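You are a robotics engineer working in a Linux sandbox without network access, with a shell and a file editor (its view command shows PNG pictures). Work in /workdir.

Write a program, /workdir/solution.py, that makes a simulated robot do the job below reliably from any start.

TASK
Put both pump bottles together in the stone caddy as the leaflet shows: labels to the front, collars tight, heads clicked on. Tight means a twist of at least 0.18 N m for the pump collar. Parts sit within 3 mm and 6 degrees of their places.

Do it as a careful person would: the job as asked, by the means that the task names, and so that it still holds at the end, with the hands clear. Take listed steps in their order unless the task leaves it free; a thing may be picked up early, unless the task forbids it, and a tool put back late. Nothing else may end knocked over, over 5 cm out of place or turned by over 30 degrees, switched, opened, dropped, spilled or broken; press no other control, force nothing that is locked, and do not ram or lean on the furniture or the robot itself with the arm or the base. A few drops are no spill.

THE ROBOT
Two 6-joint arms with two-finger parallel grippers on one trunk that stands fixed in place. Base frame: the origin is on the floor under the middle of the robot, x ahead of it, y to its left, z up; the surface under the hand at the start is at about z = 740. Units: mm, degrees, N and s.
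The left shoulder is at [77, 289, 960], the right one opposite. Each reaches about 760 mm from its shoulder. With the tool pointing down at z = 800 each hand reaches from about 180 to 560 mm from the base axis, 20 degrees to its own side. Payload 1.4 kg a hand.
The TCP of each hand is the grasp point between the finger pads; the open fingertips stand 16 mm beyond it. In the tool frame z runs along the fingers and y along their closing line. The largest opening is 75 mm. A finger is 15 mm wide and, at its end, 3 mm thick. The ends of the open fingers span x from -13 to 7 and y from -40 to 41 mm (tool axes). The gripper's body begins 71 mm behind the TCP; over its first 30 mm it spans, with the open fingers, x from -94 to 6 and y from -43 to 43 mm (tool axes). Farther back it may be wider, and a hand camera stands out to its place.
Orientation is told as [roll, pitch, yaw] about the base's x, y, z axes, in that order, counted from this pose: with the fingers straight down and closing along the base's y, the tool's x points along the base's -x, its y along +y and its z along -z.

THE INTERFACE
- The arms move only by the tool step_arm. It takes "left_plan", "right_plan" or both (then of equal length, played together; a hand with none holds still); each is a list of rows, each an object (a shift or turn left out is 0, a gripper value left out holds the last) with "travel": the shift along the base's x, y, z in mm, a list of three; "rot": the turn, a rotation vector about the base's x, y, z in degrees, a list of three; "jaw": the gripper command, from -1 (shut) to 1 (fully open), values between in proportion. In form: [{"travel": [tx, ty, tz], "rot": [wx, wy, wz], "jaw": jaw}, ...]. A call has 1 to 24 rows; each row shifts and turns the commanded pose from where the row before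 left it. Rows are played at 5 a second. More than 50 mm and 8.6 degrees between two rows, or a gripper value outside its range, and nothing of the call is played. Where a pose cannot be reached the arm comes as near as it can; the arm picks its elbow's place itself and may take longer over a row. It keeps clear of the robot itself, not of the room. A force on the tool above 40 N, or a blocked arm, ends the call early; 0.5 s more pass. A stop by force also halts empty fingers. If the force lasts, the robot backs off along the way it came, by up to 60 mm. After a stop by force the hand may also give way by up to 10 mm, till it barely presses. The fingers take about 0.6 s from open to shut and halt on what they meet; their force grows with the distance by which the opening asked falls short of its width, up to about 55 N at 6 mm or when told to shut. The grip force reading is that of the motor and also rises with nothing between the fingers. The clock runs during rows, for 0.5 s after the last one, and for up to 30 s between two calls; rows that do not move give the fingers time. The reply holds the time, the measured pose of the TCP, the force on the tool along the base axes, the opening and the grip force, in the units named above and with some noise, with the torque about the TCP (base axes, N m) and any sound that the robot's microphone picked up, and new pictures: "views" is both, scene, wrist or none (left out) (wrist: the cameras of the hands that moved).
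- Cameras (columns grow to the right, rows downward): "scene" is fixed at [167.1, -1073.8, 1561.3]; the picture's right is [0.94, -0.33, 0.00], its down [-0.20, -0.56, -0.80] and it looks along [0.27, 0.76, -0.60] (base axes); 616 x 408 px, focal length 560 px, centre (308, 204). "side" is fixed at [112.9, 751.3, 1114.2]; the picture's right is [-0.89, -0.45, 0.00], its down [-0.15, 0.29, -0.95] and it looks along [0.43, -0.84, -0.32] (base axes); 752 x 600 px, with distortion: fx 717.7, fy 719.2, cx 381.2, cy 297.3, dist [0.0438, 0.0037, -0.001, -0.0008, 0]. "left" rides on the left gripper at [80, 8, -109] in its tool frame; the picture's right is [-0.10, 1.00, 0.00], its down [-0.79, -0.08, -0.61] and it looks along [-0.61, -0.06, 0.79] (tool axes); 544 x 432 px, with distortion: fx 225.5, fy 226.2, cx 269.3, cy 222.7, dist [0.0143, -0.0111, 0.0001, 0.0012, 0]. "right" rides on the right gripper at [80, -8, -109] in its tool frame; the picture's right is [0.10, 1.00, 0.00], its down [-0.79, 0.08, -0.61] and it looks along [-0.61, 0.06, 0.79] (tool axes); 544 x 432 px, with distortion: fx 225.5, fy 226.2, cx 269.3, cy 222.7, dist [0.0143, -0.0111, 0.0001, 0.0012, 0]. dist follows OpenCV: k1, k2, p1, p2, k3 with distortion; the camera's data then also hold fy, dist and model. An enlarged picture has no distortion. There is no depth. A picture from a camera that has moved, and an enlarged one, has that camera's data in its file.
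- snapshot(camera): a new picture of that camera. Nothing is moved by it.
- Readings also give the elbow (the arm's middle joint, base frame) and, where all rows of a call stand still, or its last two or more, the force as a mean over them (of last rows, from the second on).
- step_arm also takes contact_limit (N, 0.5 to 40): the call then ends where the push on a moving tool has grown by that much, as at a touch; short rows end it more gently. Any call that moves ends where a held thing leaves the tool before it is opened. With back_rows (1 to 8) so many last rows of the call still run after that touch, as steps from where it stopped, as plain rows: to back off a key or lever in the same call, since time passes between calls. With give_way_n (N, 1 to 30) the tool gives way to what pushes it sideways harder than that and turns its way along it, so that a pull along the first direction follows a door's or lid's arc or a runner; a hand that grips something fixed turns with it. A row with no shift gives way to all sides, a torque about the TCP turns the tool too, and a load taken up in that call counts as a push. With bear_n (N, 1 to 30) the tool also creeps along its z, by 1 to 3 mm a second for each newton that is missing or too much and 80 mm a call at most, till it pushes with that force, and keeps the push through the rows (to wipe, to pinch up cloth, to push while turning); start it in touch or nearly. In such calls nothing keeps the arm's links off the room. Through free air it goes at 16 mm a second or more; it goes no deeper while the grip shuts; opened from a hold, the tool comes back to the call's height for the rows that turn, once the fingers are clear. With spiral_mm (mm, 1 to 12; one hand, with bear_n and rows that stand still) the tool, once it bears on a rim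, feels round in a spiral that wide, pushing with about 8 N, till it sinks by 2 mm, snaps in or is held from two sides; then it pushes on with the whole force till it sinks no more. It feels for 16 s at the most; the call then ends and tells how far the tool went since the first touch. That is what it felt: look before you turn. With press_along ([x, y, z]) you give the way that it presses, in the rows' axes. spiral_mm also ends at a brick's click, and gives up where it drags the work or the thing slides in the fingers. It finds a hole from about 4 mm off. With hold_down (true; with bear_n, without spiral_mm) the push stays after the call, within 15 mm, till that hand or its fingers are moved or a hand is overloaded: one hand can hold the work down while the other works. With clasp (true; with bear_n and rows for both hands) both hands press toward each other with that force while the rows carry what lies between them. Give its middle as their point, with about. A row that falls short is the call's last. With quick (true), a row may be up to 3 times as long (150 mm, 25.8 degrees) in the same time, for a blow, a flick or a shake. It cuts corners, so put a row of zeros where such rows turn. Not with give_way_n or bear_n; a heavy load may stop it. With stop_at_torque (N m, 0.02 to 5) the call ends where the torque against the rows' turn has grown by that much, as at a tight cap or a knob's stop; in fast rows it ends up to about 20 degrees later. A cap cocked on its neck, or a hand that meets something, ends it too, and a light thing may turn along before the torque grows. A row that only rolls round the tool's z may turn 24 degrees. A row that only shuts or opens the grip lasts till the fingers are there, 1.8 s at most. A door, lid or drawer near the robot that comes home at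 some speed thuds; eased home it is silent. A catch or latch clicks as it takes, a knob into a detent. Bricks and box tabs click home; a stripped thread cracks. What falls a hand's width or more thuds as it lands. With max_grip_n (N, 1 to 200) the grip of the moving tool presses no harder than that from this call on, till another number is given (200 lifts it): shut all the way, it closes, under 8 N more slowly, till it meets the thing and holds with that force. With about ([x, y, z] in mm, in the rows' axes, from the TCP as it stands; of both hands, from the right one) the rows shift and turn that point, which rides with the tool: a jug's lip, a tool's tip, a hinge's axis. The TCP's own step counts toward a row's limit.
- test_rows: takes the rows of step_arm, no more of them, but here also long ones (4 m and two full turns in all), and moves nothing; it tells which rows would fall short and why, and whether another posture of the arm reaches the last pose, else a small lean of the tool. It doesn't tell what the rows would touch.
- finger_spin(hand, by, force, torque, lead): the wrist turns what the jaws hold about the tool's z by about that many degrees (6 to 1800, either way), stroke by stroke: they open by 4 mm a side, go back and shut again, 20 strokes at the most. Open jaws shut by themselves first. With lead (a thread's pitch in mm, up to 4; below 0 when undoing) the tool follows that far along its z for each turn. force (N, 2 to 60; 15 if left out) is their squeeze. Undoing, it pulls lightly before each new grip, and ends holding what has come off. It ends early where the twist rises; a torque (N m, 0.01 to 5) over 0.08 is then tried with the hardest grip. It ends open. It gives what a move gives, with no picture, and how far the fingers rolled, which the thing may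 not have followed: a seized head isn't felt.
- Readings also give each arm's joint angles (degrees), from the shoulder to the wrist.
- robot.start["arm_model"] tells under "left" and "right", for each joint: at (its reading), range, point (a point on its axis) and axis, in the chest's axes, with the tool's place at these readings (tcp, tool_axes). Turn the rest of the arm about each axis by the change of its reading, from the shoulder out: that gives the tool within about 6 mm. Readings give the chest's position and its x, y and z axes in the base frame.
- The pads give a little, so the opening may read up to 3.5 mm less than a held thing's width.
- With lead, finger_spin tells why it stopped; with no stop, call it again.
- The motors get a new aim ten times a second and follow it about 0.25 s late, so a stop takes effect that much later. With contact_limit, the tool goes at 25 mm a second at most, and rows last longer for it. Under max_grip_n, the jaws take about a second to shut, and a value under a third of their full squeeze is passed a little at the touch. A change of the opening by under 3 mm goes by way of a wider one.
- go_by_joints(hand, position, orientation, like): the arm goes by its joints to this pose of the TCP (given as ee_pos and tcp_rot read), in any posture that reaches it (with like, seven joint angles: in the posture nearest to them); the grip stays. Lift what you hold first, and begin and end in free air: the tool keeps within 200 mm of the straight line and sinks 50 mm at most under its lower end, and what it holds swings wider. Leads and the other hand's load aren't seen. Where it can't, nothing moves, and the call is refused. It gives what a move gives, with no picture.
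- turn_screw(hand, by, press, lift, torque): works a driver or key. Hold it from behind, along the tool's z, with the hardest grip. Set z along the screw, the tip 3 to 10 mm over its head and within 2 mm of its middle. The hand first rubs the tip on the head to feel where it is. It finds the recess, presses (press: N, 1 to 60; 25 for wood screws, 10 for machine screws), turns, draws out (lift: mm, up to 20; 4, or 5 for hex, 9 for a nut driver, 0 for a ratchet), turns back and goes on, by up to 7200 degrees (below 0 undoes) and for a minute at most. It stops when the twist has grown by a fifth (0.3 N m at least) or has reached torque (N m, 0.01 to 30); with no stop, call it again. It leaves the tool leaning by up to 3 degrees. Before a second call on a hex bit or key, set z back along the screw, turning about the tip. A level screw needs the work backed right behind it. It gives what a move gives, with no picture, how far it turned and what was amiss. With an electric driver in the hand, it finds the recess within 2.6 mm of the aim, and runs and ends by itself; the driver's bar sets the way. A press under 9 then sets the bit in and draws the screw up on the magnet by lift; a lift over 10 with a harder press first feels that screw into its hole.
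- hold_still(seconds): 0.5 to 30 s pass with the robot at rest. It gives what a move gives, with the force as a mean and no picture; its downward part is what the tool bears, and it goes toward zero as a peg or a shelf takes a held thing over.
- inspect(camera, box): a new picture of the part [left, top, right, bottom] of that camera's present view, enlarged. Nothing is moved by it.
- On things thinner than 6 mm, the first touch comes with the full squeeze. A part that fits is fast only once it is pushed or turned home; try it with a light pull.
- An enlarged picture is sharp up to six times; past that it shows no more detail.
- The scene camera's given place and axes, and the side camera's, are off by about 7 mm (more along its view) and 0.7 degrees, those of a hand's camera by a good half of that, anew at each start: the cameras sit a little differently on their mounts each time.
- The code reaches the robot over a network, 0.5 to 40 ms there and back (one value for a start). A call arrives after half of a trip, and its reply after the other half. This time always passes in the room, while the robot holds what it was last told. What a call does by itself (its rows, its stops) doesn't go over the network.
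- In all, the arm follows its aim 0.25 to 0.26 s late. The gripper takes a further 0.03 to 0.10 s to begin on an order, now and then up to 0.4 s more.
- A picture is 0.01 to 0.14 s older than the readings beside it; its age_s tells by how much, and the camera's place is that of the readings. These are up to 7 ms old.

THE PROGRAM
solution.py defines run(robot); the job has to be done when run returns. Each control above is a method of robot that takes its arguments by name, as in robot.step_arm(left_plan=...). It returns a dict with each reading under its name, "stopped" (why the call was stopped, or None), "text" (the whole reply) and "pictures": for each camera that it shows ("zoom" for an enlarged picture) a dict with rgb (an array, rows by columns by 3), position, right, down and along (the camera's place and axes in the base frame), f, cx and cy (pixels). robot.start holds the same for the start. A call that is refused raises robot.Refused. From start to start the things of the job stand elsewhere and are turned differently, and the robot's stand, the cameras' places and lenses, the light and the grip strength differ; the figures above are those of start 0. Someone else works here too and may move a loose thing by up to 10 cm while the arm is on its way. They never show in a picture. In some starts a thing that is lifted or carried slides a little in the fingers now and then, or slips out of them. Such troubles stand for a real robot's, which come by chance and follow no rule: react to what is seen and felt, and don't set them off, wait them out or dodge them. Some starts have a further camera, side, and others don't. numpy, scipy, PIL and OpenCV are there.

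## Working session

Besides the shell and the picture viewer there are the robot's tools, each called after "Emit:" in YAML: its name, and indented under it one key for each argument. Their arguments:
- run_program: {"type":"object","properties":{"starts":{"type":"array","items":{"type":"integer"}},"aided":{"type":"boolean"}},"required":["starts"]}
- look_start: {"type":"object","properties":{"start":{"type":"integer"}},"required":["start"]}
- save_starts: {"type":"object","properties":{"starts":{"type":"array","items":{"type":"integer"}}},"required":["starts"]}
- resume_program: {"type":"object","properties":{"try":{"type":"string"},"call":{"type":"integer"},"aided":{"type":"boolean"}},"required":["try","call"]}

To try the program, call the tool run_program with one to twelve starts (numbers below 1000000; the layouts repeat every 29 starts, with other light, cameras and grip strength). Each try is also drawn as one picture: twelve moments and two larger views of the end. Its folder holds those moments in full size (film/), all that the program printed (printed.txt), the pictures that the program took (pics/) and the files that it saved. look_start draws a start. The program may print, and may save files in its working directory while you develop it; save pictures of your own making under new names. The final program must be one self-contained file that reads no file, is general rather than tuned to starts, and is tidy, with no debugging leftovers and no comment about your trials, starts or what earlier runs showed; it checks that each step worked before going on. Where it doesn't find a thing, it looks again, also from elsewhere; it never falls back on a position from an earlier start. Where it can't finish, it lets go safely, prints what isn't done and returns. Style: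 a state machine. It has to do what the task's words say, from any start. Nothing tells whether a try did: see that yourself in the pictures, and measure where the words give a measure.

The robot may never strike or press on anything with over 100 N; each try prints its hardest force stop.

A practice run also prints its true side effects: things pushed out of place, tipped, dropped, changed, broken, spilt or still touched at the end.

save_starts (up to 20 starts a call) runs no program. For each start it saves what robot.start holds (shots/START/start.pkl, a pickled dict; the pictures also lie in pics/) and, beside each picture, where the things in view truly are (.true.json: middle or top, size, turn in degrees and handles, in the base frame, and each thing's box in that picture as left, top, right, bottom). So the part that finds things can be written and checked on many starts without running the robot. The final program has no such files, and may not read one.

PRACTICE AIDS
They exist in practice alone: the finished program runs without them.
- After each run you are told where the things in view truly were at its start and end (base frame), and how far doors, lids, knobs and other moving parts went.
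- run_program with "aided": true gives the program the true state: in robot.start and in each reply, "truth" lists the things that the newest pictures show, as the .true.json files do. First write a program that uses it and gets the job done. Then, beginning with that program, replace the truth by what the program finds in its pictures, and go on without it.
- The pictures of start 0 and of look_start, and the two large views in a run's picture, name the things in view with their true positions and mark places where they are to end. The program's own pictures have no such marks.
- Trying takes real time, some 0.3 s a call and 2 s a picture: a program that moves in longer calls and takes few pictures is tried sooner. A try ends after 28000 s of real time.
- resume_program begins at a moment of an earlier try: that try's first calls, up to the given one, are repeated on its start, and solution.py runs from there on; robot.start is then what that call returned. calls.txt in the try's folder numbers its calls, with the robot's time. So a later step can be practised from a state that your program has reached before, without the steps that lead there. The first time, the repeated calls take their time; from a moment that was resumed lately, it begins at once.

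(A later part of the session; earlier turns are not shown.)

```bash
cd /workdir; cat src/70_job.py
```

```text
# ---------------------------------------------------------------------------- the job

STAND_WEIGHT = 5.0
THREAD_PITCH, THREAD_TURN, TIGHT_HEIGHT, TIGHT_TORQUE = 2.0, 1100.0, 96.0, 0.3
SURVEY_POSTURES = np.array([(-22.0, -25, 100, 84, 0, 0), (-12, 5, 70, 82, 0, 0)])
PATIENCE, SEARCHES = 40, 10


class Job:
    """The state machine. Each state is a method that returns the next one; a setback leads to recover.

    The stacks hold what is in place in each pocket, from the bottle up, and side names the one that is worked on.
    Fast are the collars found tight and the heads found clicked on and facing front. Patience runs out over the
    attempts since the last step forward.
    """

    def __init__(self, robot):
        self.robot, self.scene = robot, Scene(robot.start)
        self.rig = Rig(robot, self.scene)
        self.eyes = Eyes(self.rig, self.scene)
        self.finder, self.planner = Finder(self.eyes), Planner(self.scene)
        self.stacks, self.fast, self.clicked = {side: [] for side in BOTTLES}, set(), set()
        self.views = list(itertools.product(self.scene.arms, SURVEY_POSTURES))
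        self.arm, self.side, self.move, self.part = self.scene.arms[0], BOTTLES[0], None, None
        self.patience, self.searches, self.sought = PATIENCE, 0, None

    def run(self):
        state = self.begin
        while state:
            try:
                state = state()
            except (Setback, self.robot.Refused) as setback:
                print(f"Setback in {state.__name__}: {setback}.")
                self.patience -= 1
                self.planner.unrest += 0.5
                state = self.recover if self.patience > 0 else self.finish

    # ---- helpers

    @property
    def stack(self):
        return self.stacks[self.side]

    @property
    def socket(self):
        return self.stack[0] if self.stack else self.scene.pockets[self.side]

    @property
    def front(self):
        """The heading in the socket that counts as the front: midway between those of the bottle and the caddy."""
        return -heading(self.socket.local[:3, X]) / 2

    @property
    def cameras(self):
        return [self.arm.camera] + self.scene.fixed_cameras

    def awaited(self, side):
        """The kind of part that comes next on this side."""
        return (side, *PUMP_PARTS, None)[len(self.stacks[side])]

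    def host(self, thing):
        """What the part goes into or onto."""
        return [self.scene.pockets[self.side].parent, *self.stack][FITTINGS[thing.kind].host]

    def height(self, thing):
        return (inv(self.socket.pose) @ thing.pose)[2, 3]

    def askew(self, head):
        return abs(heading(head.local[:3, X]) - self.front)

    def advance(self):
        self.patience, self.planner.unrest = PATIENCE, 0.0

    def go(self, arm, joints, gap=None):
        self.arm = arm
        self.rig.drive(arm, self.planner.route(arm, joints, gap or arm.gap), 0.7 if arm.held else 1.0, gap)

    def travel(self, arm, joints, gap=None):
        """Takes the other arm out of the way, and this one to the posture."""
        other = self.scene.other(arm)
        if abs(other.joints - other.rest).max() > 3:
            self.go(other, other.rest)
        self.go(arm, joints, gap)

    def lift(self):
        """Straight up, and with a part in the hand so far that it is out of any bottle below."""
        thing, height = self.arm.held, HOVER
        for pocket in self.scene.pockets.values() if thing and thing.kind in FITTINGS else ():
            x, y, z = apply(inv(pocket.pose) @ self.arm.tool.pose, PAD)
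            if math.hypot(x, y) < 40:
                height = max(HOVER / 2, FITTINGS[thing.kind].clear + self.move.hold.height + 18 - z)
        self.rig.rise(self.arm, height)

    def release(self):
        """Lets go, and takes the fingers off the thing."""
        arm, hold = self.arm, self.move.hold
        self.rig.open(arm, hold.width + 0.85 * hold.room)
        self.part, arm.held = arm.held, None
        self.part.attach(None)
        self.rig.rise(arm, HOVER + 30 * (self.part.kind == "collar"))

    def lose(self, thing, reason):
        """Forgets a thing that is not where it should be."""
        for arm in self.scene.arms:
            arm.held = None if arm.held is thing else arm.held
        for stack in self.stacks.values():
            stack[:] = [part for part in stack if part is not thing]
        thing.attach(None)
        thing.trust = 0
        return Setback(f"the {thing.kind} {reason}")

    # ---- looking round

    def begin(self):
        """Clears the view of the fixed cameras, and finds what they show."""
        for arm in self.scene.arms:
            self.eyes.find_fingers(arm, Picture(arm.camera, self.robot.start["pictures"][arm.name]))
            self.rig.drive(arm, [arm.rest])
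        pictures = [self.rig.picture(camera) for camera in self.scene.fixed_cameras]
        for picture in pictures:
            self.finder.place_leaflet(picture)
        for picture in pictures:
            self.finder.scan(picture)
        return self.survey

    def survey(self):
        """Looks down at one more part of the table."""
        arm, posture = self.views.pop(0)
        self.travel(arm, posture * (SIDE[arm.name], 1, 1, 1, 1, 1))
        picture = self.rig.picture(arm.camera)
        self.finder.scan(picture)
        self.finder.place_leaflet(picture)
        return self.take_stock

    def take_stock(self):
        """Goes on looking till the whole kit is found, or what is missing has been sought for long enough."""
        if self.views:
            return self.survey
        self.patience -= 1
        if self.patience <= 0:
            return self.finish
        if self.scene.missing() != self.sought:
            self.sought, self.searches = self.scene.missing(), 0
        if (self.sought and self.searches < SEARCHES) or "caddy" in self.sought or self.scene.unread():
            return self.search
        if not self.planner.table:
            places = np.array([thing.middle[:2] for thing in self.scene.known(*LOOKS) if thing.trust > 1])
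            self.planner.table = places.min(0) - (0, 60), places.max(0)
        return self.choose

    def search(self):
        """Looks from a new place: at a face that may be lettered, or for a thing that is missing."""
        self.searches += 1
        if self.searches % 5 == 4:
            return self.peer
        random, normal, unread = self.planner.random, UP, self.scene.unread()
        lost = [thing for kind in self.sought for thing in self.scene.lost(kind)]
        if unread:
            lettering, placed = LETTERING[unread[0].kind], unread[0].pose @ spin(Z, random.choice(unread[0].fronts))
            target, normal = apply(placed, lettering.points.mean((0, 1))), placed[:3, :3] @ lettering.normal
        elif lost and self.searches % 3:
            target = np.r_[random.normal(random.choice(lost).middle[:2], 30 + 10 * self.searches).clip(*WORK_AREA), TABLE + 30]
        else:
            target = np.r_[random.uniform(*WORK_AREA + [[80], [-120]]), TABLE + 30]
        self.travel(*self.planner.viewpoint(target, normal), FULL_GAP)
        self.finder.scan(self.rig.picture(self.arm.camera))
        return self.take_stock

    def peer(self):
        """Looks whether a missing part has got into a place that awaits it.

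        A spring cannot be seen there; one that was lost right over it counts as inside till the piston tells.
        """
        for side in BOTTLES:
            self.side, kind = side, self.awaited(side)
            over = any(norm((thing.middle - self.socket.pose[:3, 3])[:2]) < 20 for thing in self.scene.lost(kind))
            if kind in self.sought and (kind != "spring" or (over and self.searches > 5)):
                self.part = self.scene.enlist(kind)
                self.part.local = self.socket.pose
                self.look_at_socket(kind)
                if self.is_in_socket(self.part):
                    self.part.trust = FULL_TRUST
                    return self.confirm
                self.part.attach(None)
        return self.take_stock

    def look_at_socket(self, kind):
        target = apply(self.socket.pose, [0, 0, FITTINGS[kind].release + BLOCKS[kind][-1].top])
        self.travel(*self.planner.viewpoint(target), FULL_GAP)

    # ---- deciding

    def choose(self):
        """Makes fast what is in place, fetches what the bottles would be in the way of, and then takes the next part."""
        for side, stack in self.stacks.items():
            if stack and stack[-1].kind in ("collar", "head") and stack[-1] not in self.fast:
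                self.side = side
                return self.tighten if stack[-1].kind == "collar" else self.start(cheapest(
                    self.planner.fitting(stack[-1], picks, self.socket.pose) for picks in self.planner.all_picks(stack[-1])))
        level = min(map(len, self.stacks.values()))
        sides = sorted((side for side in BOTTLES if len(self.stacks[side]) == level),
                       key=lambda side: -self.scene.pockets[side].pose[0, 3])
        self.side, done = sides[0], level > len(PUMP_PARTS)
        move = cheapest(self.planner.plan(thing, self.socket.pose, thing.kind == self.awaited(self.side))
                        for thing in self.scene.loose(*PUMP_PARTS)
                        if level <= PUMP_PARTS.index(thing.kind) + 1 and self.planner.is_awkward(thing))
        stand, home = self.scene.best("stand"), self.scene.stand_goal()
        if not move and home is not None and (done or self.patience == PATIENCE - 1):
            move = cheapest(self.planner.putting(stand, picks, home) for picks in self.planner.all_picks(stand))
        if move or done:
            return self.start(move) if move else self.review
        options = [(np.inf, self.side, None)]
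        for side in sides:
            self.side = side
            moves = [self.planner.plan(thing, self.socket.pose, True) for thing in self.scene.loose(self.awaited(side))]
            options += [(move.cost + FULL_TRUST - move.thing.trust, side, move) for move in moves if move]
            if any(cost < EASY for cost, _, _ in options):
                break
        _, self.side, move = min(options, key=lambda option: option[0])
        return self.start(move)

    def start(self, move):
        self.move = move
        return self.approach if move else self.search

    # ---- taking and putting

    def approach(self):
        """Takes the open fingers round the thing, looking at it on the way down."""
        _, arm, thing, hold, grip, _, _ = self.move
        planned, rocking = thing.middle, 2.5 * (thing.kind == "barrel")
        self.travel(arm, arm.joints_for(aloft(thing.pose @ grip, HOVER)), hold.width + hold.room)
        thing.unsettle((1.5, 1.5, 0, rocking, rocking, 1.5))
        if not self.eyes.look(arm.camera, thing)[0]:
            raise self.lose(thing, "is not where it was")
        if norm(thing.middle - planned) > 12:
            return self.take_stock
        self.rig.glide(arm, aloft(thing.pose @ grip, HOVER - 12))
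        if hold != HOLDS[thing.kind][0] or thing.kind == "stand":
            self.eyes.look(arm.camera, thing)
            self.rig.settle(arm, aloft(thing.pose @ grip, HOVER / 2))
        self.rig.glide(arm, aloft(thing.pose @ grip, 3))
        thing.unsettle((0.5, 0.5, 0, 0, 0, 0.5))
        if self.eyes.look(arm.camera, thing)[0] is False:
            raise self.lose(thing, "is not between the fingers")
        self.rig.settle(arm, thing.pose @ grip, tries=2)
        return self.grasp

    def grasp(self):
        _, arm, thing, hold, _, _, _ = self.move
        self.rig.grip(arm, hold.force)
        if not -4.5 < arm.gap - hold.width < 2.5:
            self.rig.open(arm, hold.width + hold.room)
            thing.unsettle((4, 4, 0, 0, 0, 6))
            raise Setback(f"the fingers did not close on the {thing.kind}")
        if thing.kind == "stand":
            self.rig.push(arm, arm.aim, STAND_WEIGHT, thing.middle)
            arm.aim = arm.joints
        arm.held, thing.trust = thing, FULL_TRUST
        thing.attach(arm.tool)
        axis = thing.local[:3, Z]
        thing.local = pose(swing(axis, axis * (1, 0, 1)), PAD) @ shift(*-PAD) @ thing.local
        thing.loosen((0.7, 1.5, 0.7, 2, 3, 2), arm.tool.pose @ shift(*PAD))
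        thing.loosen((0, 0, 0, 0, 0, 2.5))
        if thing in self.stack:
            self.eyes.find_held(arm)
            return self.press
        self.lift()
        self.eyes.find_held(arm)
        return self.carry

    def carry(self):
        """Takes the part over its goal; if it sits otherwise in the fingers than planned, the plan is made anew."""
        _, arm, thing, hold, grip, goal, final = self.move
        gripped = shift(z=hold.height)
        if goal is None or norm(unscrew(inv(gripped) @ grip @ thing.local @ gripped)) > 7:
            self.patience -= 1
            move = self.planner.replan(self.move, self.socket.pose)
            if not move or self.patience <= 0:
                raise Setback(f"there is no place for the {thing.kind} in this grip")
            self.move = move
            return self.carry
        self.travel(arm, arm.joints_for(aloft(goal @ grip, FITTINGS[thing.kind].clear + 18 if final else HOVER)))
        before = thing.local
        if not self.eyes.find_held(arm) and final:
            self.move = self.move._replace(goal=None, final=False)
            return self.carry
        if norm(rotvec(inv(before) @ thing.local)) > 5:
            return self.carry
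        return self.insert if final else self.set_down

    def set_down(self):
        _, arm, thing, _, _, goal, _ = self.move
        self.rig.settle(arm, aloft(goal @ inv(thing.local), 7), tries=2)
        thing.loosen((1, 0.2, 1, 0.3, 2, 0.3), arm.tool.pose @ shift(*PAD))
        self.eyes.look(arm.camera, thing)
        self.rig.glide(arm, shift(z=-0.8) @ goal @ inv(thing.local), 0.1, touching=True)
        if thing.kind == "stand":
            self.rig.push(arm, arm.aim, -STAND_WEIGHT, thing.middle)
            arm.aim = arm.joints
        self.release()
        thing.put(None, resting(thing.kind, thing.settled()[1], thing.middle), (3, 3, 0.3, 0.3, 0.3, 4))
        if not self.eyes.look(arm.camera, thing)[0]:
            raise self.lose(thing, "did not stay where it was put")
        return self.take_stock

    # ---- fitting

    def over_socket(self, height, offset=(0, 0)):
        """The tool pose that holds the part at this height, in line with the mouth of its host till it is in."""
        thing = self.arm.held
        host, back = self.host(thing), inv(self.socket.pose)
        mouth = apply(back @ host.pose, [0, 0, host.blocks[-1].top])[:2] * (host.kind != "caddy")
        mouth *= np.clip((height - FITTINGS[thing.kind].gate + 16) / 8, 0, 1)
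        turn = self.front if thing.kind in FACING else heading((back @ self.move.goal)[:3, X])
        return self.socket.pose @ shift(*(mouth + offset), height) @ spin(Z, turn) @ inv(thing.local)

    def line_up(self, height, cameras):
        """Sees the part and its host in the same pictures, and holds the one over the other."""
        arm, thing = self.arm, self.arm.held
        host = self.host(thing)
        others = [part for part in self.stack[:2] if part is not host]
        self.rig.glide(arm, self.over_socket(height + 3))
        thing.loosen((0.5, 0.1, 0.5, 0.3, 1, 0.3), arm.tool.pose @ shift(*PAD))
        verdicts = [self.eyes.look(camera, host, thing, *others[1:], also=others[:1]) for camera in cameras]
        for part, seen in zip((host, thing), zip(*verdicts)):
            if verdict(seen) is False:
                raise Setback(f"the {part.kind} is not seen where it should be")
        self.rig.settle(arm, self.over_socket(height))

    def circle_down(self, top, bottom, radius, count):
        """Lowers the part in so many rows, circling so that it finds its way in; it ends in the middle."""
        turns = np.arange(1, count + 1) * 2 * math.pi / 4.4
        offsets = radius * np.c_[np.cos(turns), np.sin(turns)] * (turns < turns[-1])[:, None]
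        tools = [self.over_socket(*step) for step in zip(np.linspace(top, bottom, count + 1)[1:], offsets)]
        self.rig.trace(self.arm, tools, 2.5 * (self.arm.held.kind == "head"))

    def insert(self):
        """Lowers the part bit by bit; where it sits on a rim it is lifted, lined up again and circled more widely."""
        thing = self.arm.held
        fitting = FITTINGS[thing.kind]
        self.scene.pockets[self.side].parent.unsettle((1, 1, 0, 0, 0, 0.5))
        self.line_up(fitting.clear + 12, self.cameras[:1])
        height, snags, stuck = fitting.gate + 3, 0, False
        self.line_up(height, self.cameras)
        while height > fitting.release:
            lower = max(height - (7.5 if stuck else 9), fitting.release)
            self.circle_down(height, lower, 0.5 + 0.6 * snags * stuck, 24 if stuck else 12)
            height, stuck = lower, self.height(thing) > lower + 3
            if stuck:
                height, snags = self.height(thing) + 2.5, snags + 1
                if snags > 4:
                    raise Setback(f"the {thing.kind} does not go in")
                thing.loosen((0.5, 0.2, 0.5, 1, 2.5, 1), self.arm.tool.pose @ shift(*PAD))
                self.line_up(height, self.cameras[::-1])
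        if thing.kind == "head":
            return self.press
        self.release()
        return self.confirm

    def press(self):
        """Pushes the head straight down its stem, harder and harder, till it snaps on."""
        arm, head = self.arm, self.arm.held
        self.rig.glide(arm, self.over_socket(self.height(head)), 0.3, touching=True)
        for force in range(4, 33, 3):
            if head in self.clicked:
                break
            self.rig.push(arm, arm.joints_for(self.over_socket(self.height(head))), -force, head.pose[:3, 3])
            if "snap" in str(self.rig.reply.get("heard")):
                self.clicked.add(head)
        self.rig.drive(arm, [arm.joints_for(self.over_socket(self.height(head)))], 0.2, touching=True)
        self.release()
        return self.confirm

    def is_in_socket(self, thing, heights=None):
        """Measures how the part sits; False if it is not seen. A spring in its place is hidden by the barrel."""
        fitting = FITTINGS[thing.kind]
        heights = heights or [*np.arange(fitting.seat, fitting.gate + 4, 4)] + [SUNK_HEIGHT] * (thing.kind == "piston")
        seen = self.eyes.gauge(self.cameras, thing, self.socket, heights, self.stack[:1] or [self.host(thing)])
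        return bool(seen) or (thing.kind == "spring" and self.height(thing) < fitting.seat + 1)

    def is_seated(self, thing):
        return (abs(self.height(thing) - FITTINGS[thing.kind].seat) < (8 if thing.kind == "head" else 4)
                and angle(thing.pose[:3, Z], self.socket.pose[:3, Z]) < 6)

    def confirm(self):
        """Sees whether the part has come to rest in its place; if it seems not, looks again from elsewhere."""
        thing = self.part
        if not (self.is_in_socket(thing) and self.is_seated(thing)):
            thing.attach(None)
            self.look_at_socket(thing.kind)
            if not self.is_in_socket(thing):
                raise self.lose(thing, "is not seen in its place")
        if thing not in self.stack:
            if not self.is_seated(thing):
                thing.attach(None)
                if thing.kind == "piston" and self.height(thing) < SUNK_HEIGHT + 5:
                    raise self.lose(self.stack[-1], "is not under its piston")
                raise Setback(f"the {thing.kind} does not sit right")
            self.stack.append(thing)
            self.advance()
        if thing.kind == "head" and self.askew(thing) < 3 and (
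                thing in self.clicked or self.height(thing) < FITTINGS["head"].seat + 1.2):
            self.fast.add(thing)
        return self.take_stock

    def twist(self, arc, at, degrees, torque, pace):
        """Turns the collar stroke by stroke along the arc of grips, from the one that the open hand is at.

        Returns the grip that the hand ends at, how far the collar turned, and whether the torque stopped it.
        """
        arm, hold, turned = self.arm, HOLDS["collar"][0], 0.0
        step = rotvec(arc[1] @ inv(arc[0]))[2]
        while True:
            falls = [shift(z=TIGHT_HEIGHT + 2.5 + THREAD_PITCH * step * index / 360) for index in range(len(arc))]
            postures = arm.joints_for(self.socket.pose @ falls @ arc)
            self.rig.drive(arm, postures[at::-1])
            self.rig.settle(arm, arm.tool_at(postures[0]), tries=2)
            self.rig.grip(arm, hold.force)
            if abs(arm.gap - hold.width) > 3:
                raise Setback("the fingers did not close on the collar")
            last = min(len(arc), 1 + math.ceil((degrees - turned) / abs(step)))
            stopped = self.rig.drive(arm, postures[1:last], pace, touching=True, stop_at_torque=torque)
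            at = norm(postures - arm.joints, axis=1).argmin()
            turned += abs(step) * (at if stopped else last - 1)
            self.rig.open(arm, hold.width + hold.room)
            if stopped or turned >= degrees - 1:
                return at, turned, "torque" in str(stopped)

    def tighten(self):
        """Screws the collar down till it holds the torque twice over; one that binds too high is undone again."""
        collar, hold = self.stack[-1], HOLDS["collar"][0]
        arm, arc, entries = self.planner.stroke(collar, self.socket.pose @ shift(z=TIGHT_HEIGHT + 2.5))

        def around(index, above):
            return self.socket.pose @ shift(z=TIGHT_HEIGHT + 2.5 + above) @ arc[index]

        self.travel(arm, arm.joints_for(around(entries[0], 70)), hold.width + hold.room)
        self.scene.pockets[self.side].parent.unsettle((1, 1, 0, 0, 0, 0.5))
        for above in (35, 0):
            if not verdict(self.eyes.look(arm.camera, self.socket, collar)):
                raise Setback("the collar is not seen where it should be")
            self.rig.glide(arm, around(entries[0], above))
        self.eyes.look(arm.camera, collar)
        at, turned, tight = entries[0], 0.0, False
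        for _ in range(4):
            if not tight and turned < 1.4 * THREAD_TURN:
                at, more, stopped = self.twist(arc, at, 1.5 * THREAD_TURN - turned, TIGHT_TORQUE, 0.8)
                at, last, tight = self.twist(arc, at, 24, TIGHT_TORQUE + 0.05, 0.2) if stopped else (at, 0, False)
                turned += more + last
        high = self.is_in_socket(collar, [TIGHT_HEIGHT, TIGHT_HEIGHT + 4]) and self.height(collar) > TIGHT_HEIGHT + 1.8
        if tight and high:
            at = len(arc) - 1 - self.twist(arc[::-1], len(arc) - 1 - at, turned + 120, 2 * TIGHT_TORQUE, 0.6)[0]
        way_out = entries[abs(entries - at).argmin()]
        self.rig.drive(arm, arm.joints_for(around(np.linspace(at, way_out, 1 + abs(at - way_out)).round().astype(int), 0)))
        self.rig.rise(arm, 70)
        if high or not tight:
            raise Setback("the collar did not come down tight")
        self.fast.add(collar)
        self.advance()
        return self.take_stock

    # ---- ending

    def recover(self):
        """Gets the hand clear, and takes stock of what it holds and of what lies where."""
        arm, caddy = self.arm, self.scene.best("caddy")
        self.rig.relax(arm)
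        self.rig.play(arm, [{}])
        if arm.held and arm.gap < 1.8:
            self.lose(arm.held, "left the hand")
        if not arm.held and arm.squeezing:
            self.rig.open(arm, arm.gap + 12)
        self.lift()
        if caddy:
            caddy.unsettle((3, 3, 0, 0, 0, 1.5))
            if verdict([self.eyes.look(camera, caddy)[0] for camera in self.cameras]) is False:
                caddy.unsettle((12, 12, 0, 0, 0, 5))
                caddy.trust *= bool(verdict([self.eyes.look(camera, caddy)[0] for camera in self.cameras]))
        for camera in self.cameras[::-1]:
            self.finder.scan(self.rig.picture(camera))
        if not arm.held:
            return self.take_stock
        ready = self.eyes.find_held(arm) and self.scene.best("caddy") and not self.scene.unread()
        self.move = self.move._replace(goal=None, final=self.move.final and ready and self.planner.unrest < 1.5)
        return self.carry

    def review(self):
        """A last look at both bottles, with the hands out of the way."""
        self.travel(self.arm, self.arm.rest, FULL_GAP)
        for side, (bottle, *_, head) in self.stacks.items():
            self.side = side
            head.unsettle((0.3, 0.3, 1, 0, 0, 2))
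            seen = verdict([self.eyes.look(camera, head, bottle)[0] for camera in self.scene.fixed_cameras])
            if seen and self.askew(head) > 4.2:
                self.fast.remove(head)
                return self.take_stock
        return self.finish

    def finish(self):
        """Puts down what is held, takes the hands away, and tells what is not done."""
        for arm in (self.arm, self.scene.other(self.arm)):
            with contextlib.suppress(Setback, self.robot.Refused):
                if arm.held:
                    self.let_go(arm)
            with contextlib.suppress(Setback, self.robot.Refused):
                self.go(arm, arm.rest)
        undone = [f"the {kind} is not in place on the {side} side" for side, stack in self.stacks.items()
                  for kind in ("bottle", *PUMP_PARTS)[len(stack):]]
        undone += [f"the {part.kind} of the {side} bottle is not fast" for side, stack in self.stacks.items()
                   for part in stack if part.kind in ("collar", "head") and part not in self.fast]
        if self.scene.stand_goal() is not None:
            undone.append("the stand is not back in its place")
        print("Not done: " + "; ".join(undone) + "." if undone else "Both pump bottles are put together.")

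    def let_go(self, arm):
        """Lowers the held thing, over a free place if one can be reached, till it touches down."""
        with contextlib.suppress(Setback):
            move = self.planner.replan(self.move._replace(goal=None, final=False), None)
            if move:
                self.travel(arm, arm.joints_for(aloft(move.goal @ move.grip, HOVER)))
        clearance = apply(arm.held.pose, arm.held.shape.points)[:, 2].min() - TABLE
        self.rig.glide(arm, shift(z=-clearance) @ arm.tool.pose, touching=True, contact_limit=20)
        self.release()


def run(robot):
    Job(robot).run()
```

```bash
cd /workdir; cat src/55_plan.py
```

```text
# ---------------------------------------------------------------------------- planning

# A way to hold a thing: the height and the width at which it is gripped, the squeeze, how far the fingertips reach
# past that point, how much wider the fingers open, how far the closing line may turn away from its x axis, and the
# slant at which the fingers meet it, so that it swings round as they close.
Hold = namedtuple("Hold", "height width force depth room skew slant", defaults=[8, 14, 90, 0])
BOTTLE_HOLDS = [Hold(103.5, 34, 55), Hold(102, 34, 55, 5, 10)]

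# The first hold is the usual one, the others are for tight places. The stand is taken by its two holes.
HOLDS = {
    "amber": BOTTLE_HOLDS,
    "green": BOTTLE_HOLDS,
    "barrel": [Hold(96, 32.4, 50), Hold(96, 32.4, 50, 5, 10), Hold(76, 26.1, 50, 5, 10),
               Hold(46, 5.7, 50, 6, 12), Hold(25, 5.7, 50, 5, 12), Hold(9, 5.7, 50, 4, 12),
               Hold(9, 5.7, 50, 4, 24, 90, -30), Hold(9, 5.7, 50, 4, 24, 90, 30)],
    "spring": [Hold(22, 16.8, 10), Hold(22, 16.8, 10, 5, 10), Hold(23.5, 16.8, 10, 3.5, 10),
               Hold(22, 16.8, 10, 4, 26, 90, 35)],
    "piston": [Hold(35, 11.2, 25), Hold(42, 11.2, 25, 6, 10), Hold(42, 11.2, 25, 4, 24, 90, 30)],
    "collar": [Hold(13, 41.4, 30), Hold(13, 41.4, 30, 5, 10)],
    "head": [Hold(18, 34, 55, 8, 14, 30), Hold(18, 34, 55, 6, 10, 45)],
    "stand": [Hold(75, 50.5, 200, 8, 16.5, 0)],
}

# Heights of a part's foot above that of its bottle: when it is clear of what it goes into, when it meets the
# narrowest place on its way, when it is let go, and when it has come to rest. Then what it goes into, counted
# from the caddy up. A piston with no spring under it sinks to SUNK_HEIGHT.
Fitting = namedtuple("Fitting", "clear gate release seat host")
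FITTINGS = {
    "amber": Fitting(24, 24, 0, 0, 0),
    "green": Fitting(24, 24, 0, 0, 0),
    "barrel": Fitting(108, 48, 25, 14, 1),
    "spring": Fitting(120, 120, 109, 82, 2),
    "piston": Fitting(120, 120, 109, 108, 2),
    "collar": Fitting(156, 131, 101.5, 101.5, 4),
    "head": Fitting(156, 156, 152, 144.6, 4),
}
SUNK_HEIGHT = 82.0
FACING = BOTTLES + ("head",)
GRIP_TURNS, GRIP_LEANS = np.meshgrid(np.arange(0, 360, 6.0), np.r_[-156:157:6, 56, 58, 63], indexing="ij")
HOVER = 40.0
TRAVEL_ROOM = 28.0
JOINT_LEVERS = np.array([8.0, 8, 6, 4, 3, 2])
EASY, AWKWARD = 6.0, 9.0
HANDY_PLACES = ((380, -300), (380, 300), (330, 0), (460, -400), (460, 380), (440, -540))

# Grips are tool poses in the thing's frame. A final move takes the thing to its place in a bottle or the caddy.
Picks = namedtuple("Picks", "arm hold grips costs")
Move = namedtuple("Move", "cost arm thing hold grip goal final")


@functools.lru_cache
def grips(hold):
    """The closing line crosses the thing's axis at each turn, and the fingers lean about that line."""
    pad = shift(hold.depth - FINGER_FRONT - 0.5, 0, hold.depth - FINGER[0, 0])
    return shift(z=hold.height) @ spin(Z, GRIP_TURNS + 90) @ spin(X, hold.slant) @ TOOL_DOWN @ spin(Y, -GRIP_LEANS) @ pad


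def poor_view(grip):
    """The cost of how badly the hand's camera sees the foot of a thing in this grip."""
    lean = np.degrees(np.arctan2(-grip[..., Z, X], -grip[..., Z, Z]))
    return ((lean - 20) / 50) ** 2 + 4 * np.exp(-((lean + 33) / 18) ** 2)


def shortfall(value, comfortable, least):
    """A cost that rises from nothing at a comfortable value to one at the least that will do."""
    return np.where(value < least, np.inf, (np.maximum(comfortable - value, 0) / (comfortable - least)) ** 2)


def cheapest(moves):
    return min((move for move in moves if move and np.isfinite(move.cost)), key=lambda move: move.cost, default=None)


class Planner:
    """Chooses grips, places and ways.

    Table holds two corners of the part of it that may be used. Unrest adds chance to the costs, so that a grip
    that failed is not tried over and over.
    """

    def __init__(self, scene):
        self.scene, self.random = scene, np.random.default_rng(0)
        self.table, self.unrest = None, 0.0

    def strain(self, arm, tools, lift, gap, obstacles):
        """How near the arm comes to its limits and to obstacles at each tool pose and above it.

        An open fingertip may brush the table, which the soft arm gives way to.
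        """
        joints = arm.joints_for(np.array([aloft(tools, height) for height in (0, lift / 2, lift)]))
        tips = place_balls(tools, hand_balls(round(gap))[:TIP_BALLS])
        cost = 4 * shortfall(arm.leeway(joints).min(0), 20, 2)
        cost += 3 * shortfall((tips[..., 2] - tips[..., 3]).min(-1) - TABLE, 4, -3.5)
        able = np.isfinite(cost)
        if able.any():
            balls = arm.balls(joints[:, able], gap)
            cost[able] += shortfall(self.scene.distances(balls[..., :TIP_BALLS, :], obstacles, 0).min((0, 2)), 5, 0.5)
            cost[able] += 4 * shortfall(self.scene.distances(balls[..., TIP_BALLS:, :], obstacles).min((0, 2)), 10, 1)
        return cost

    def grip_costs(self, arm, thing, hold, placed, obstacles, lift=HOVER):
        tools = placed @ grips(hold)
        allowed = (abs(wrap(2 * GRIP_TURNS)) <= 2 * hold.skew) & (tools[..., Z, Z] < 0.3)
        cost = np.where(allowed, 0, np.inf)
        if thing.kind == "stand":
            cost += 8 * shortfall(28 - abs(GRIP_LEANS - 21), 22, 0)
        else:
            obstacles = obstacles + [(placed, thing.blocks)]
        cost[allowed] += self.strain(arm, tools[allowed], lift, hold.width + hold.room, obstacles)
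        cost += self.unrest * (1 + np.sin(GRIP_LEANS / 20 + self.random.uniform(0, 2 * math.pi))) / 2
        return cost + 4 * tools[..., Z, Y] ** 2 + (wrap(2 * GRIP_TURNS) / 80) ** 2 * (hold.skew < 90)

    def picks(self, thing, placed, obstacles, holds):
        """The grips that can take the thing from a pose; of a round thing, only the best at each lean."""
        found = []
        for arm, hold in itertools.product(self.scene.arms, holds):
            cost = self.grip_costs(arm, thing, hold, placed, obstacles) + 1.5 * math.sqrt(HOLDS[thing.kind].index(hold))
            keep = np.isfinite(cost) & ((cost == cost.min(0)) | (thing.kind in FACING))
            if keep.any():
                found.append(Picks(arm, hold, grips(hold)[keep], cost[keep]))
        return found

    def all_picks(self, thing, ignore=None):
        return self.picks(thing, thing.pose, self.scene.obstacles([thing, ignore]), HOLDS[thing.kind])

    def is_awkward(self, thing):
        """Whether the thing would be hard to take once the bottles are in the way."""
        return all(picks.costs.min() > 4 for picks in self.picks(thing, thing.pose, self.scene.lasting(), HOLDS[thing.kind][:1]))

    def fitting(self, thing, picks, socket):
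        """The best way to take the part to its place with one of these grips."""
        fitting = FITTINGS[thing.kind]
        goals = socket @ spin(Z, np.arange(0, 360, 360 if thing.kind in FACING else 10))
        lowered = goals @ shift(z=fitting.release)
        cost = picks.costs + poor_view(picks.grips) + self.strain(
            picks.arm, lowered[:, None] @ picks.grips, fitting.clear - fitting.release + 18,
            picks.hold.width + picks.hold.room, self.scene.obstacles([thing]))
        goal, grip = np.unravel_index(cost.argmin(), cost.shape)
        return Move(cost[goal, grip], picks.arm, thing, picks.hold, picks.grips[grip], goals[goal], True)

    def putting(self, thing, picks, goal):
        """The best way to put the thing down at the goal with one of these grips."""
        cost = picks.costs + self.strain(picks.arm, goal @ picks.grips, HOVER, picks.hold.width + picks.hold.room,
                                         self.scene.obstacles([thing]))
        return Move(cost.min(), picks.arm, thing, picks.hold, picks.grips[cost.argmin()], goal, False)

    def free_places(self, thing, attitude, keep_off):
        """Poses on the table, in several parts of it and at several turns, with room around them."""
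        (near, right), (_, left) = self.table
        spots = box(np.arange(near, 601, 20), np.arange(right, left, 20), [0])
        obstacles = self.scene.obstacles([thing]) + self.scene.lasting() + keep_off
        for turn in range(0, 360, 30):
            placed = resting(thing.kind, spin(Z, turn) @ attitude, np.zeros(2))
            points = spots[:, None] + apply(placed, thing.balls[:, :3])
            room = np.min([block_distance(apply(inv(frame), points), block) - thing.balls[:, 3]
                           for frame, blocks in obstacles for block in blocks], axis=(0, 2))
            cramped = 200 * shortfall(room, 60, 12) + 100 * shortfall(points[..., 0].min(1) - near, 40, 0)
            if np.isfinite(cramped).any():
                for spot in {np.argmin(cramped + norm(spots[:, :2] - wish, axis=1)) for wish in HANDY_PLACES}:
                    yield shift(*spots[spot]) @ placed

    def detour(self, thing, all_picks, socket, keep_off=()):
        """The best way to put the thing down where it can be gripped anew, and taken on to the socket if given."""
        rests, (present, attitude) = RESTS[thing.kind], thing.settled()
        attitudes = [attitude] + [pose(swing(down, -UP)) for down in rests[:rests.index(present)]]
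        moves = [cheapest(self.putting(thing, picks, goal) for picks in all_picks)
                 for attitude in attitudes for goal in self.free_places(thing, attitude, list(keep_off))]
        best, obstacles = None, self.scene.obstacles([thing]) + self.scene.lasting()
        for move in sorted(filter(None, moves), key=lambda each: each.cost):
            if socket is None:
                return move
            if best and move.cost + 2.5 > best.cost:
                break
            onward = cheapest(self.fitting(thing, picks, socket)
                              for picks in self.picks(thing, move.goal, obstacles, HOLDS[thing.kind][:1]))
            best = cheapest([best, move._replace(cost=move.cost + (onward.cost + 1.5 if onward else 2 * AWKWARD))])
        return best

    def onward(self, thing, all_picks, socket, due):
        """The best move with one of these grips: straight to the socket if the part is due and that is easy."""
        direct = cheapest(self.fitting(thing, picks, socket) for picks in all_picks if due)
        return direct if direct and direct.cost < EASY else cheapest([direct, self.detour(thing, all_picks, socket)])

    def clearing(self, thing, blocker):
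        """The best way to move another thing out of the way, with the cost of the grip that this allows."""
        freed = self.all_picks(thing, blocker)
        if not freed:
            return None
        arm, hold, all_grips, costs = min(freed, key=lambda picks: picks.costs.min())
        balls = arm.balls(arm.joints_for(thing.pose @ all_grips[costs.argmin()]), hold.width + hold.room)
        keep_off = [(shift(*ball[:3]), [post(ball[3], -ball[3], ball[3])]) for ball in balls if ball[3] > 11]
        move = self.detour(blocker, self.all_picks(blocker), None, keep_off)
        return move and move._replace(cost=costs.min() + 0.2 * move.cost + (blocker.kind == "stand"))

    def plan(self, thing, socket, due):
        """The next move that gets a loose part on its way."""
        picks = self.all_picks(thing)
        least = min((each.costs.min() for each in picks), default=np.inf)
        if least > EASY:
            clearing = cheapest(self.clearing(thing, other) for other in self.scene.loose()
                                if other is not thing and norm(other.middle - thing.middle) < 280)
            if clearing and clearing.cost + 2 < least:
                return clearing._replace(cost=clearing.cost + AWKWARD)
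        return self.onward(thing, picks, socket, due)

    def replan(self, move, socket):
        """The best move for the held thing as it sits in the fingers; at the worst it is put down as it hangs."""
        _, arm, thing, hold, _, goal, final = move
        picks = Picks(arm, hold, inv(thing.local)[None], np.zeros(1))
        if thing.kind == "stand":
            return cheapest([goal is not None and self.putting(thing, picks, goal)]) or self.detour(thing, [picks], None)
        return self.onward(thing, [picks], socket, final) or cheapest(
            self.putting(thing, picks, place) for place in self.free_places(thing, TOOL_DOWN @ thing.local, []))

    def stroke(self, thing, placed):
        """The arm and the grips, in their order, for the longest easy clockwise turn of a thing about its axis."""
        best, obstacles = (0, None, None), self.scene.obstacles([thing])
        hold, count = HOLDS[thing.kind][0], len(GRIP_TURNS)
        for arm in self.scene.arms:
            cost = self.grip_costs(arm, thing, hold, placed, obstacles, 10)
            entries = np.isfinite(self.grip_costs(arm, thing, hold, placed, obstacles, 70))
            for first, lean in np.argwhere(cost < EASY):
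                turns = (first - np.arange(count)) % count
                worst = np.maximum.accumulate(cost[turns, lean])
                worth = np.arange(count) * np.maximum.accumulate(entries[turns, lean]) / (
                    1 + (worst / 4) ** 2 + ((GRIP_LEANS[0, lean] - 15) / 60) ** 2)
                if worth.max() > best[0]:
                    turns = turns[:worth.argmax() + 1]
                    best = (worth.max(), arm, grips(hold)[turns, lean], np.flatnonzero(entries[turns, lean]))
        if not best[0]:
            raise Setback(f"no hand can turn the {thing.kind}")
        return best[1:]

    def viewpoint(self, target, normal=UP):
        """An arm and a free posture from which its camera sees a point on a face with this normal."""
        options = []
        for arm in self.scene.arms:
            bearing = heading(target - SHOULDER[arm.name])
            joints = self.random.uniform((bearing - 50, -30, 30, 110, -60, -90), (bearing + 50, 70, 140, 220, 60, 90), (4000, 6))
            joints[:, 3] -= joints[:, 1] + joints[:, 2]
            cameras = arm.tool_at(joints) @ arm.camera.local
            seen, rays = apply(inv(cameras), [target])[:, 0], cameras[:, :3, 3] - target
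            cost = (angle(rays, normal) / 50) ** 2 + ((norm(rays, axis=1) - 260) / 150) ** 2 + (angle(seen, (0, -0.4, 1)) / 20) ** 4
            for index in np.argsort(cost + shortfall(arm.leeway(joints), 20, 5))[:40]:
                hidden = any(thing.shape.hides(apply(inv(thing.pose), cameras[index, :3, 3]),
                                               apply(inv(thing.pose), [target + 0.1 * rays[index]]))[0]
                             for thing in self.scene.known())
                if not hidden and self.scene.distances(arm.balls(joints[index], FULL_GAP), self.scene.obstacles(), TABLE + 80).min() > 35:
                    options.append((cost[index], arm, joints[index]))
                    break
        if not options:
            raise Setback("there is no place to look from")
        return min(options, key=lambda option: option[0])[1:]

    def route(self, arm, goal, gap):
        """Postures that lead to the goal clear of everything, by a road map whose edges are tested when needed."""
        cargo, other = arm.held, self.scene.other(arm)
        obstacles = self.scene.obstacles([cargo])
        neighbour = other.balls(other.joints, other.gap)
        neighbour = neighbour[neighbour[:, 3] > 11]
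        ends = np.array([arm.joints, goal])

        def tilts(joints):
            return angle((arm.tool_at(joints) @ cargo.local)[..., :3, Z], UP)

        def room(joints):
            balls = arm.balls(joints, gap, cargo)
            big = balls[:, balls[0, :, 3] > 11][:, ::2, None]
            apart = (norm(big[..., :3] - neighbour[:, :3], axis=-1) - big[..., 3] - neighbour[:, 3]).min((1, 2))
            free = np.minimum(self.scene.distances(balls, obstacles).min(1), apart - 20)
            return np.where(tilts(joints) > tilts(ends).max() + 25, -99, free) if cargo and cargo.kind not in PUMP_PARTS else free

        def is_free(joints):
            away = norm((joints[:, None] - ends) * JOINT_LEVERS, axis=2)
            return room(joints) >= np.minimum(TRAVEL_ROOM, (end_room - 1 + 0.15 * away).min(1))

        end_room = room(ends)
        along = np.linspace(*ends, 5)
        tools = arm.tool_at(along)
        if cargo:
            upright = (tools @ cargo.local)[:, :3, Z]
            for tool, axis, wanted in zip(tools, upright, np.linspace(upright[0], upright[-1], 5)):
                tool[:3, :3] = swing(axis, wanted) @ tool[:3, :3]
        raised = arm.joints_for(np.array([shift(z=lift) @ tools for lift in (30, 70, 120, 180)])).reshape(-1, 6)
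        scattered = self.random.normal(np.repeat(along, 16, 0) - (0, 15, 0, 0, 0, 0), (10, 15, 20, 20, 20, 20))
        nodes = np.vstack([raised, scattered, arm.rest])
        nodes = nodes[arm.leeway(nodes) > 1]
        nodes = np.vstack([ends, nodes[is_free(nodes)]])
        lengths = norm((nodes[:, None] - nodes) * JOINT_LEVERS, axis=2) + 60
        tested = set()
        for _ in range(400):
            following = dijkstra(lengths, indices=1, return_predecessors=True)[1]
            if following[0] < 0:
                break
            path = [0]
            while path[-1] != 1:
                path.append(following[path[-1]])
            for a, b in zip(path, path[1:]):
                if (a, b) not in tested and not is_free(np.linspace(nodes[a], nodes[b], int(lengths[a, b] / 18))).all():
                    lengths[a, b] = lengths[b, a] = np.inf
                    break
                tested.add((a, b))
            else:
                return nodes[path[1:]]
        raise Setback(f"the {arm.name} arm has no free way")
```

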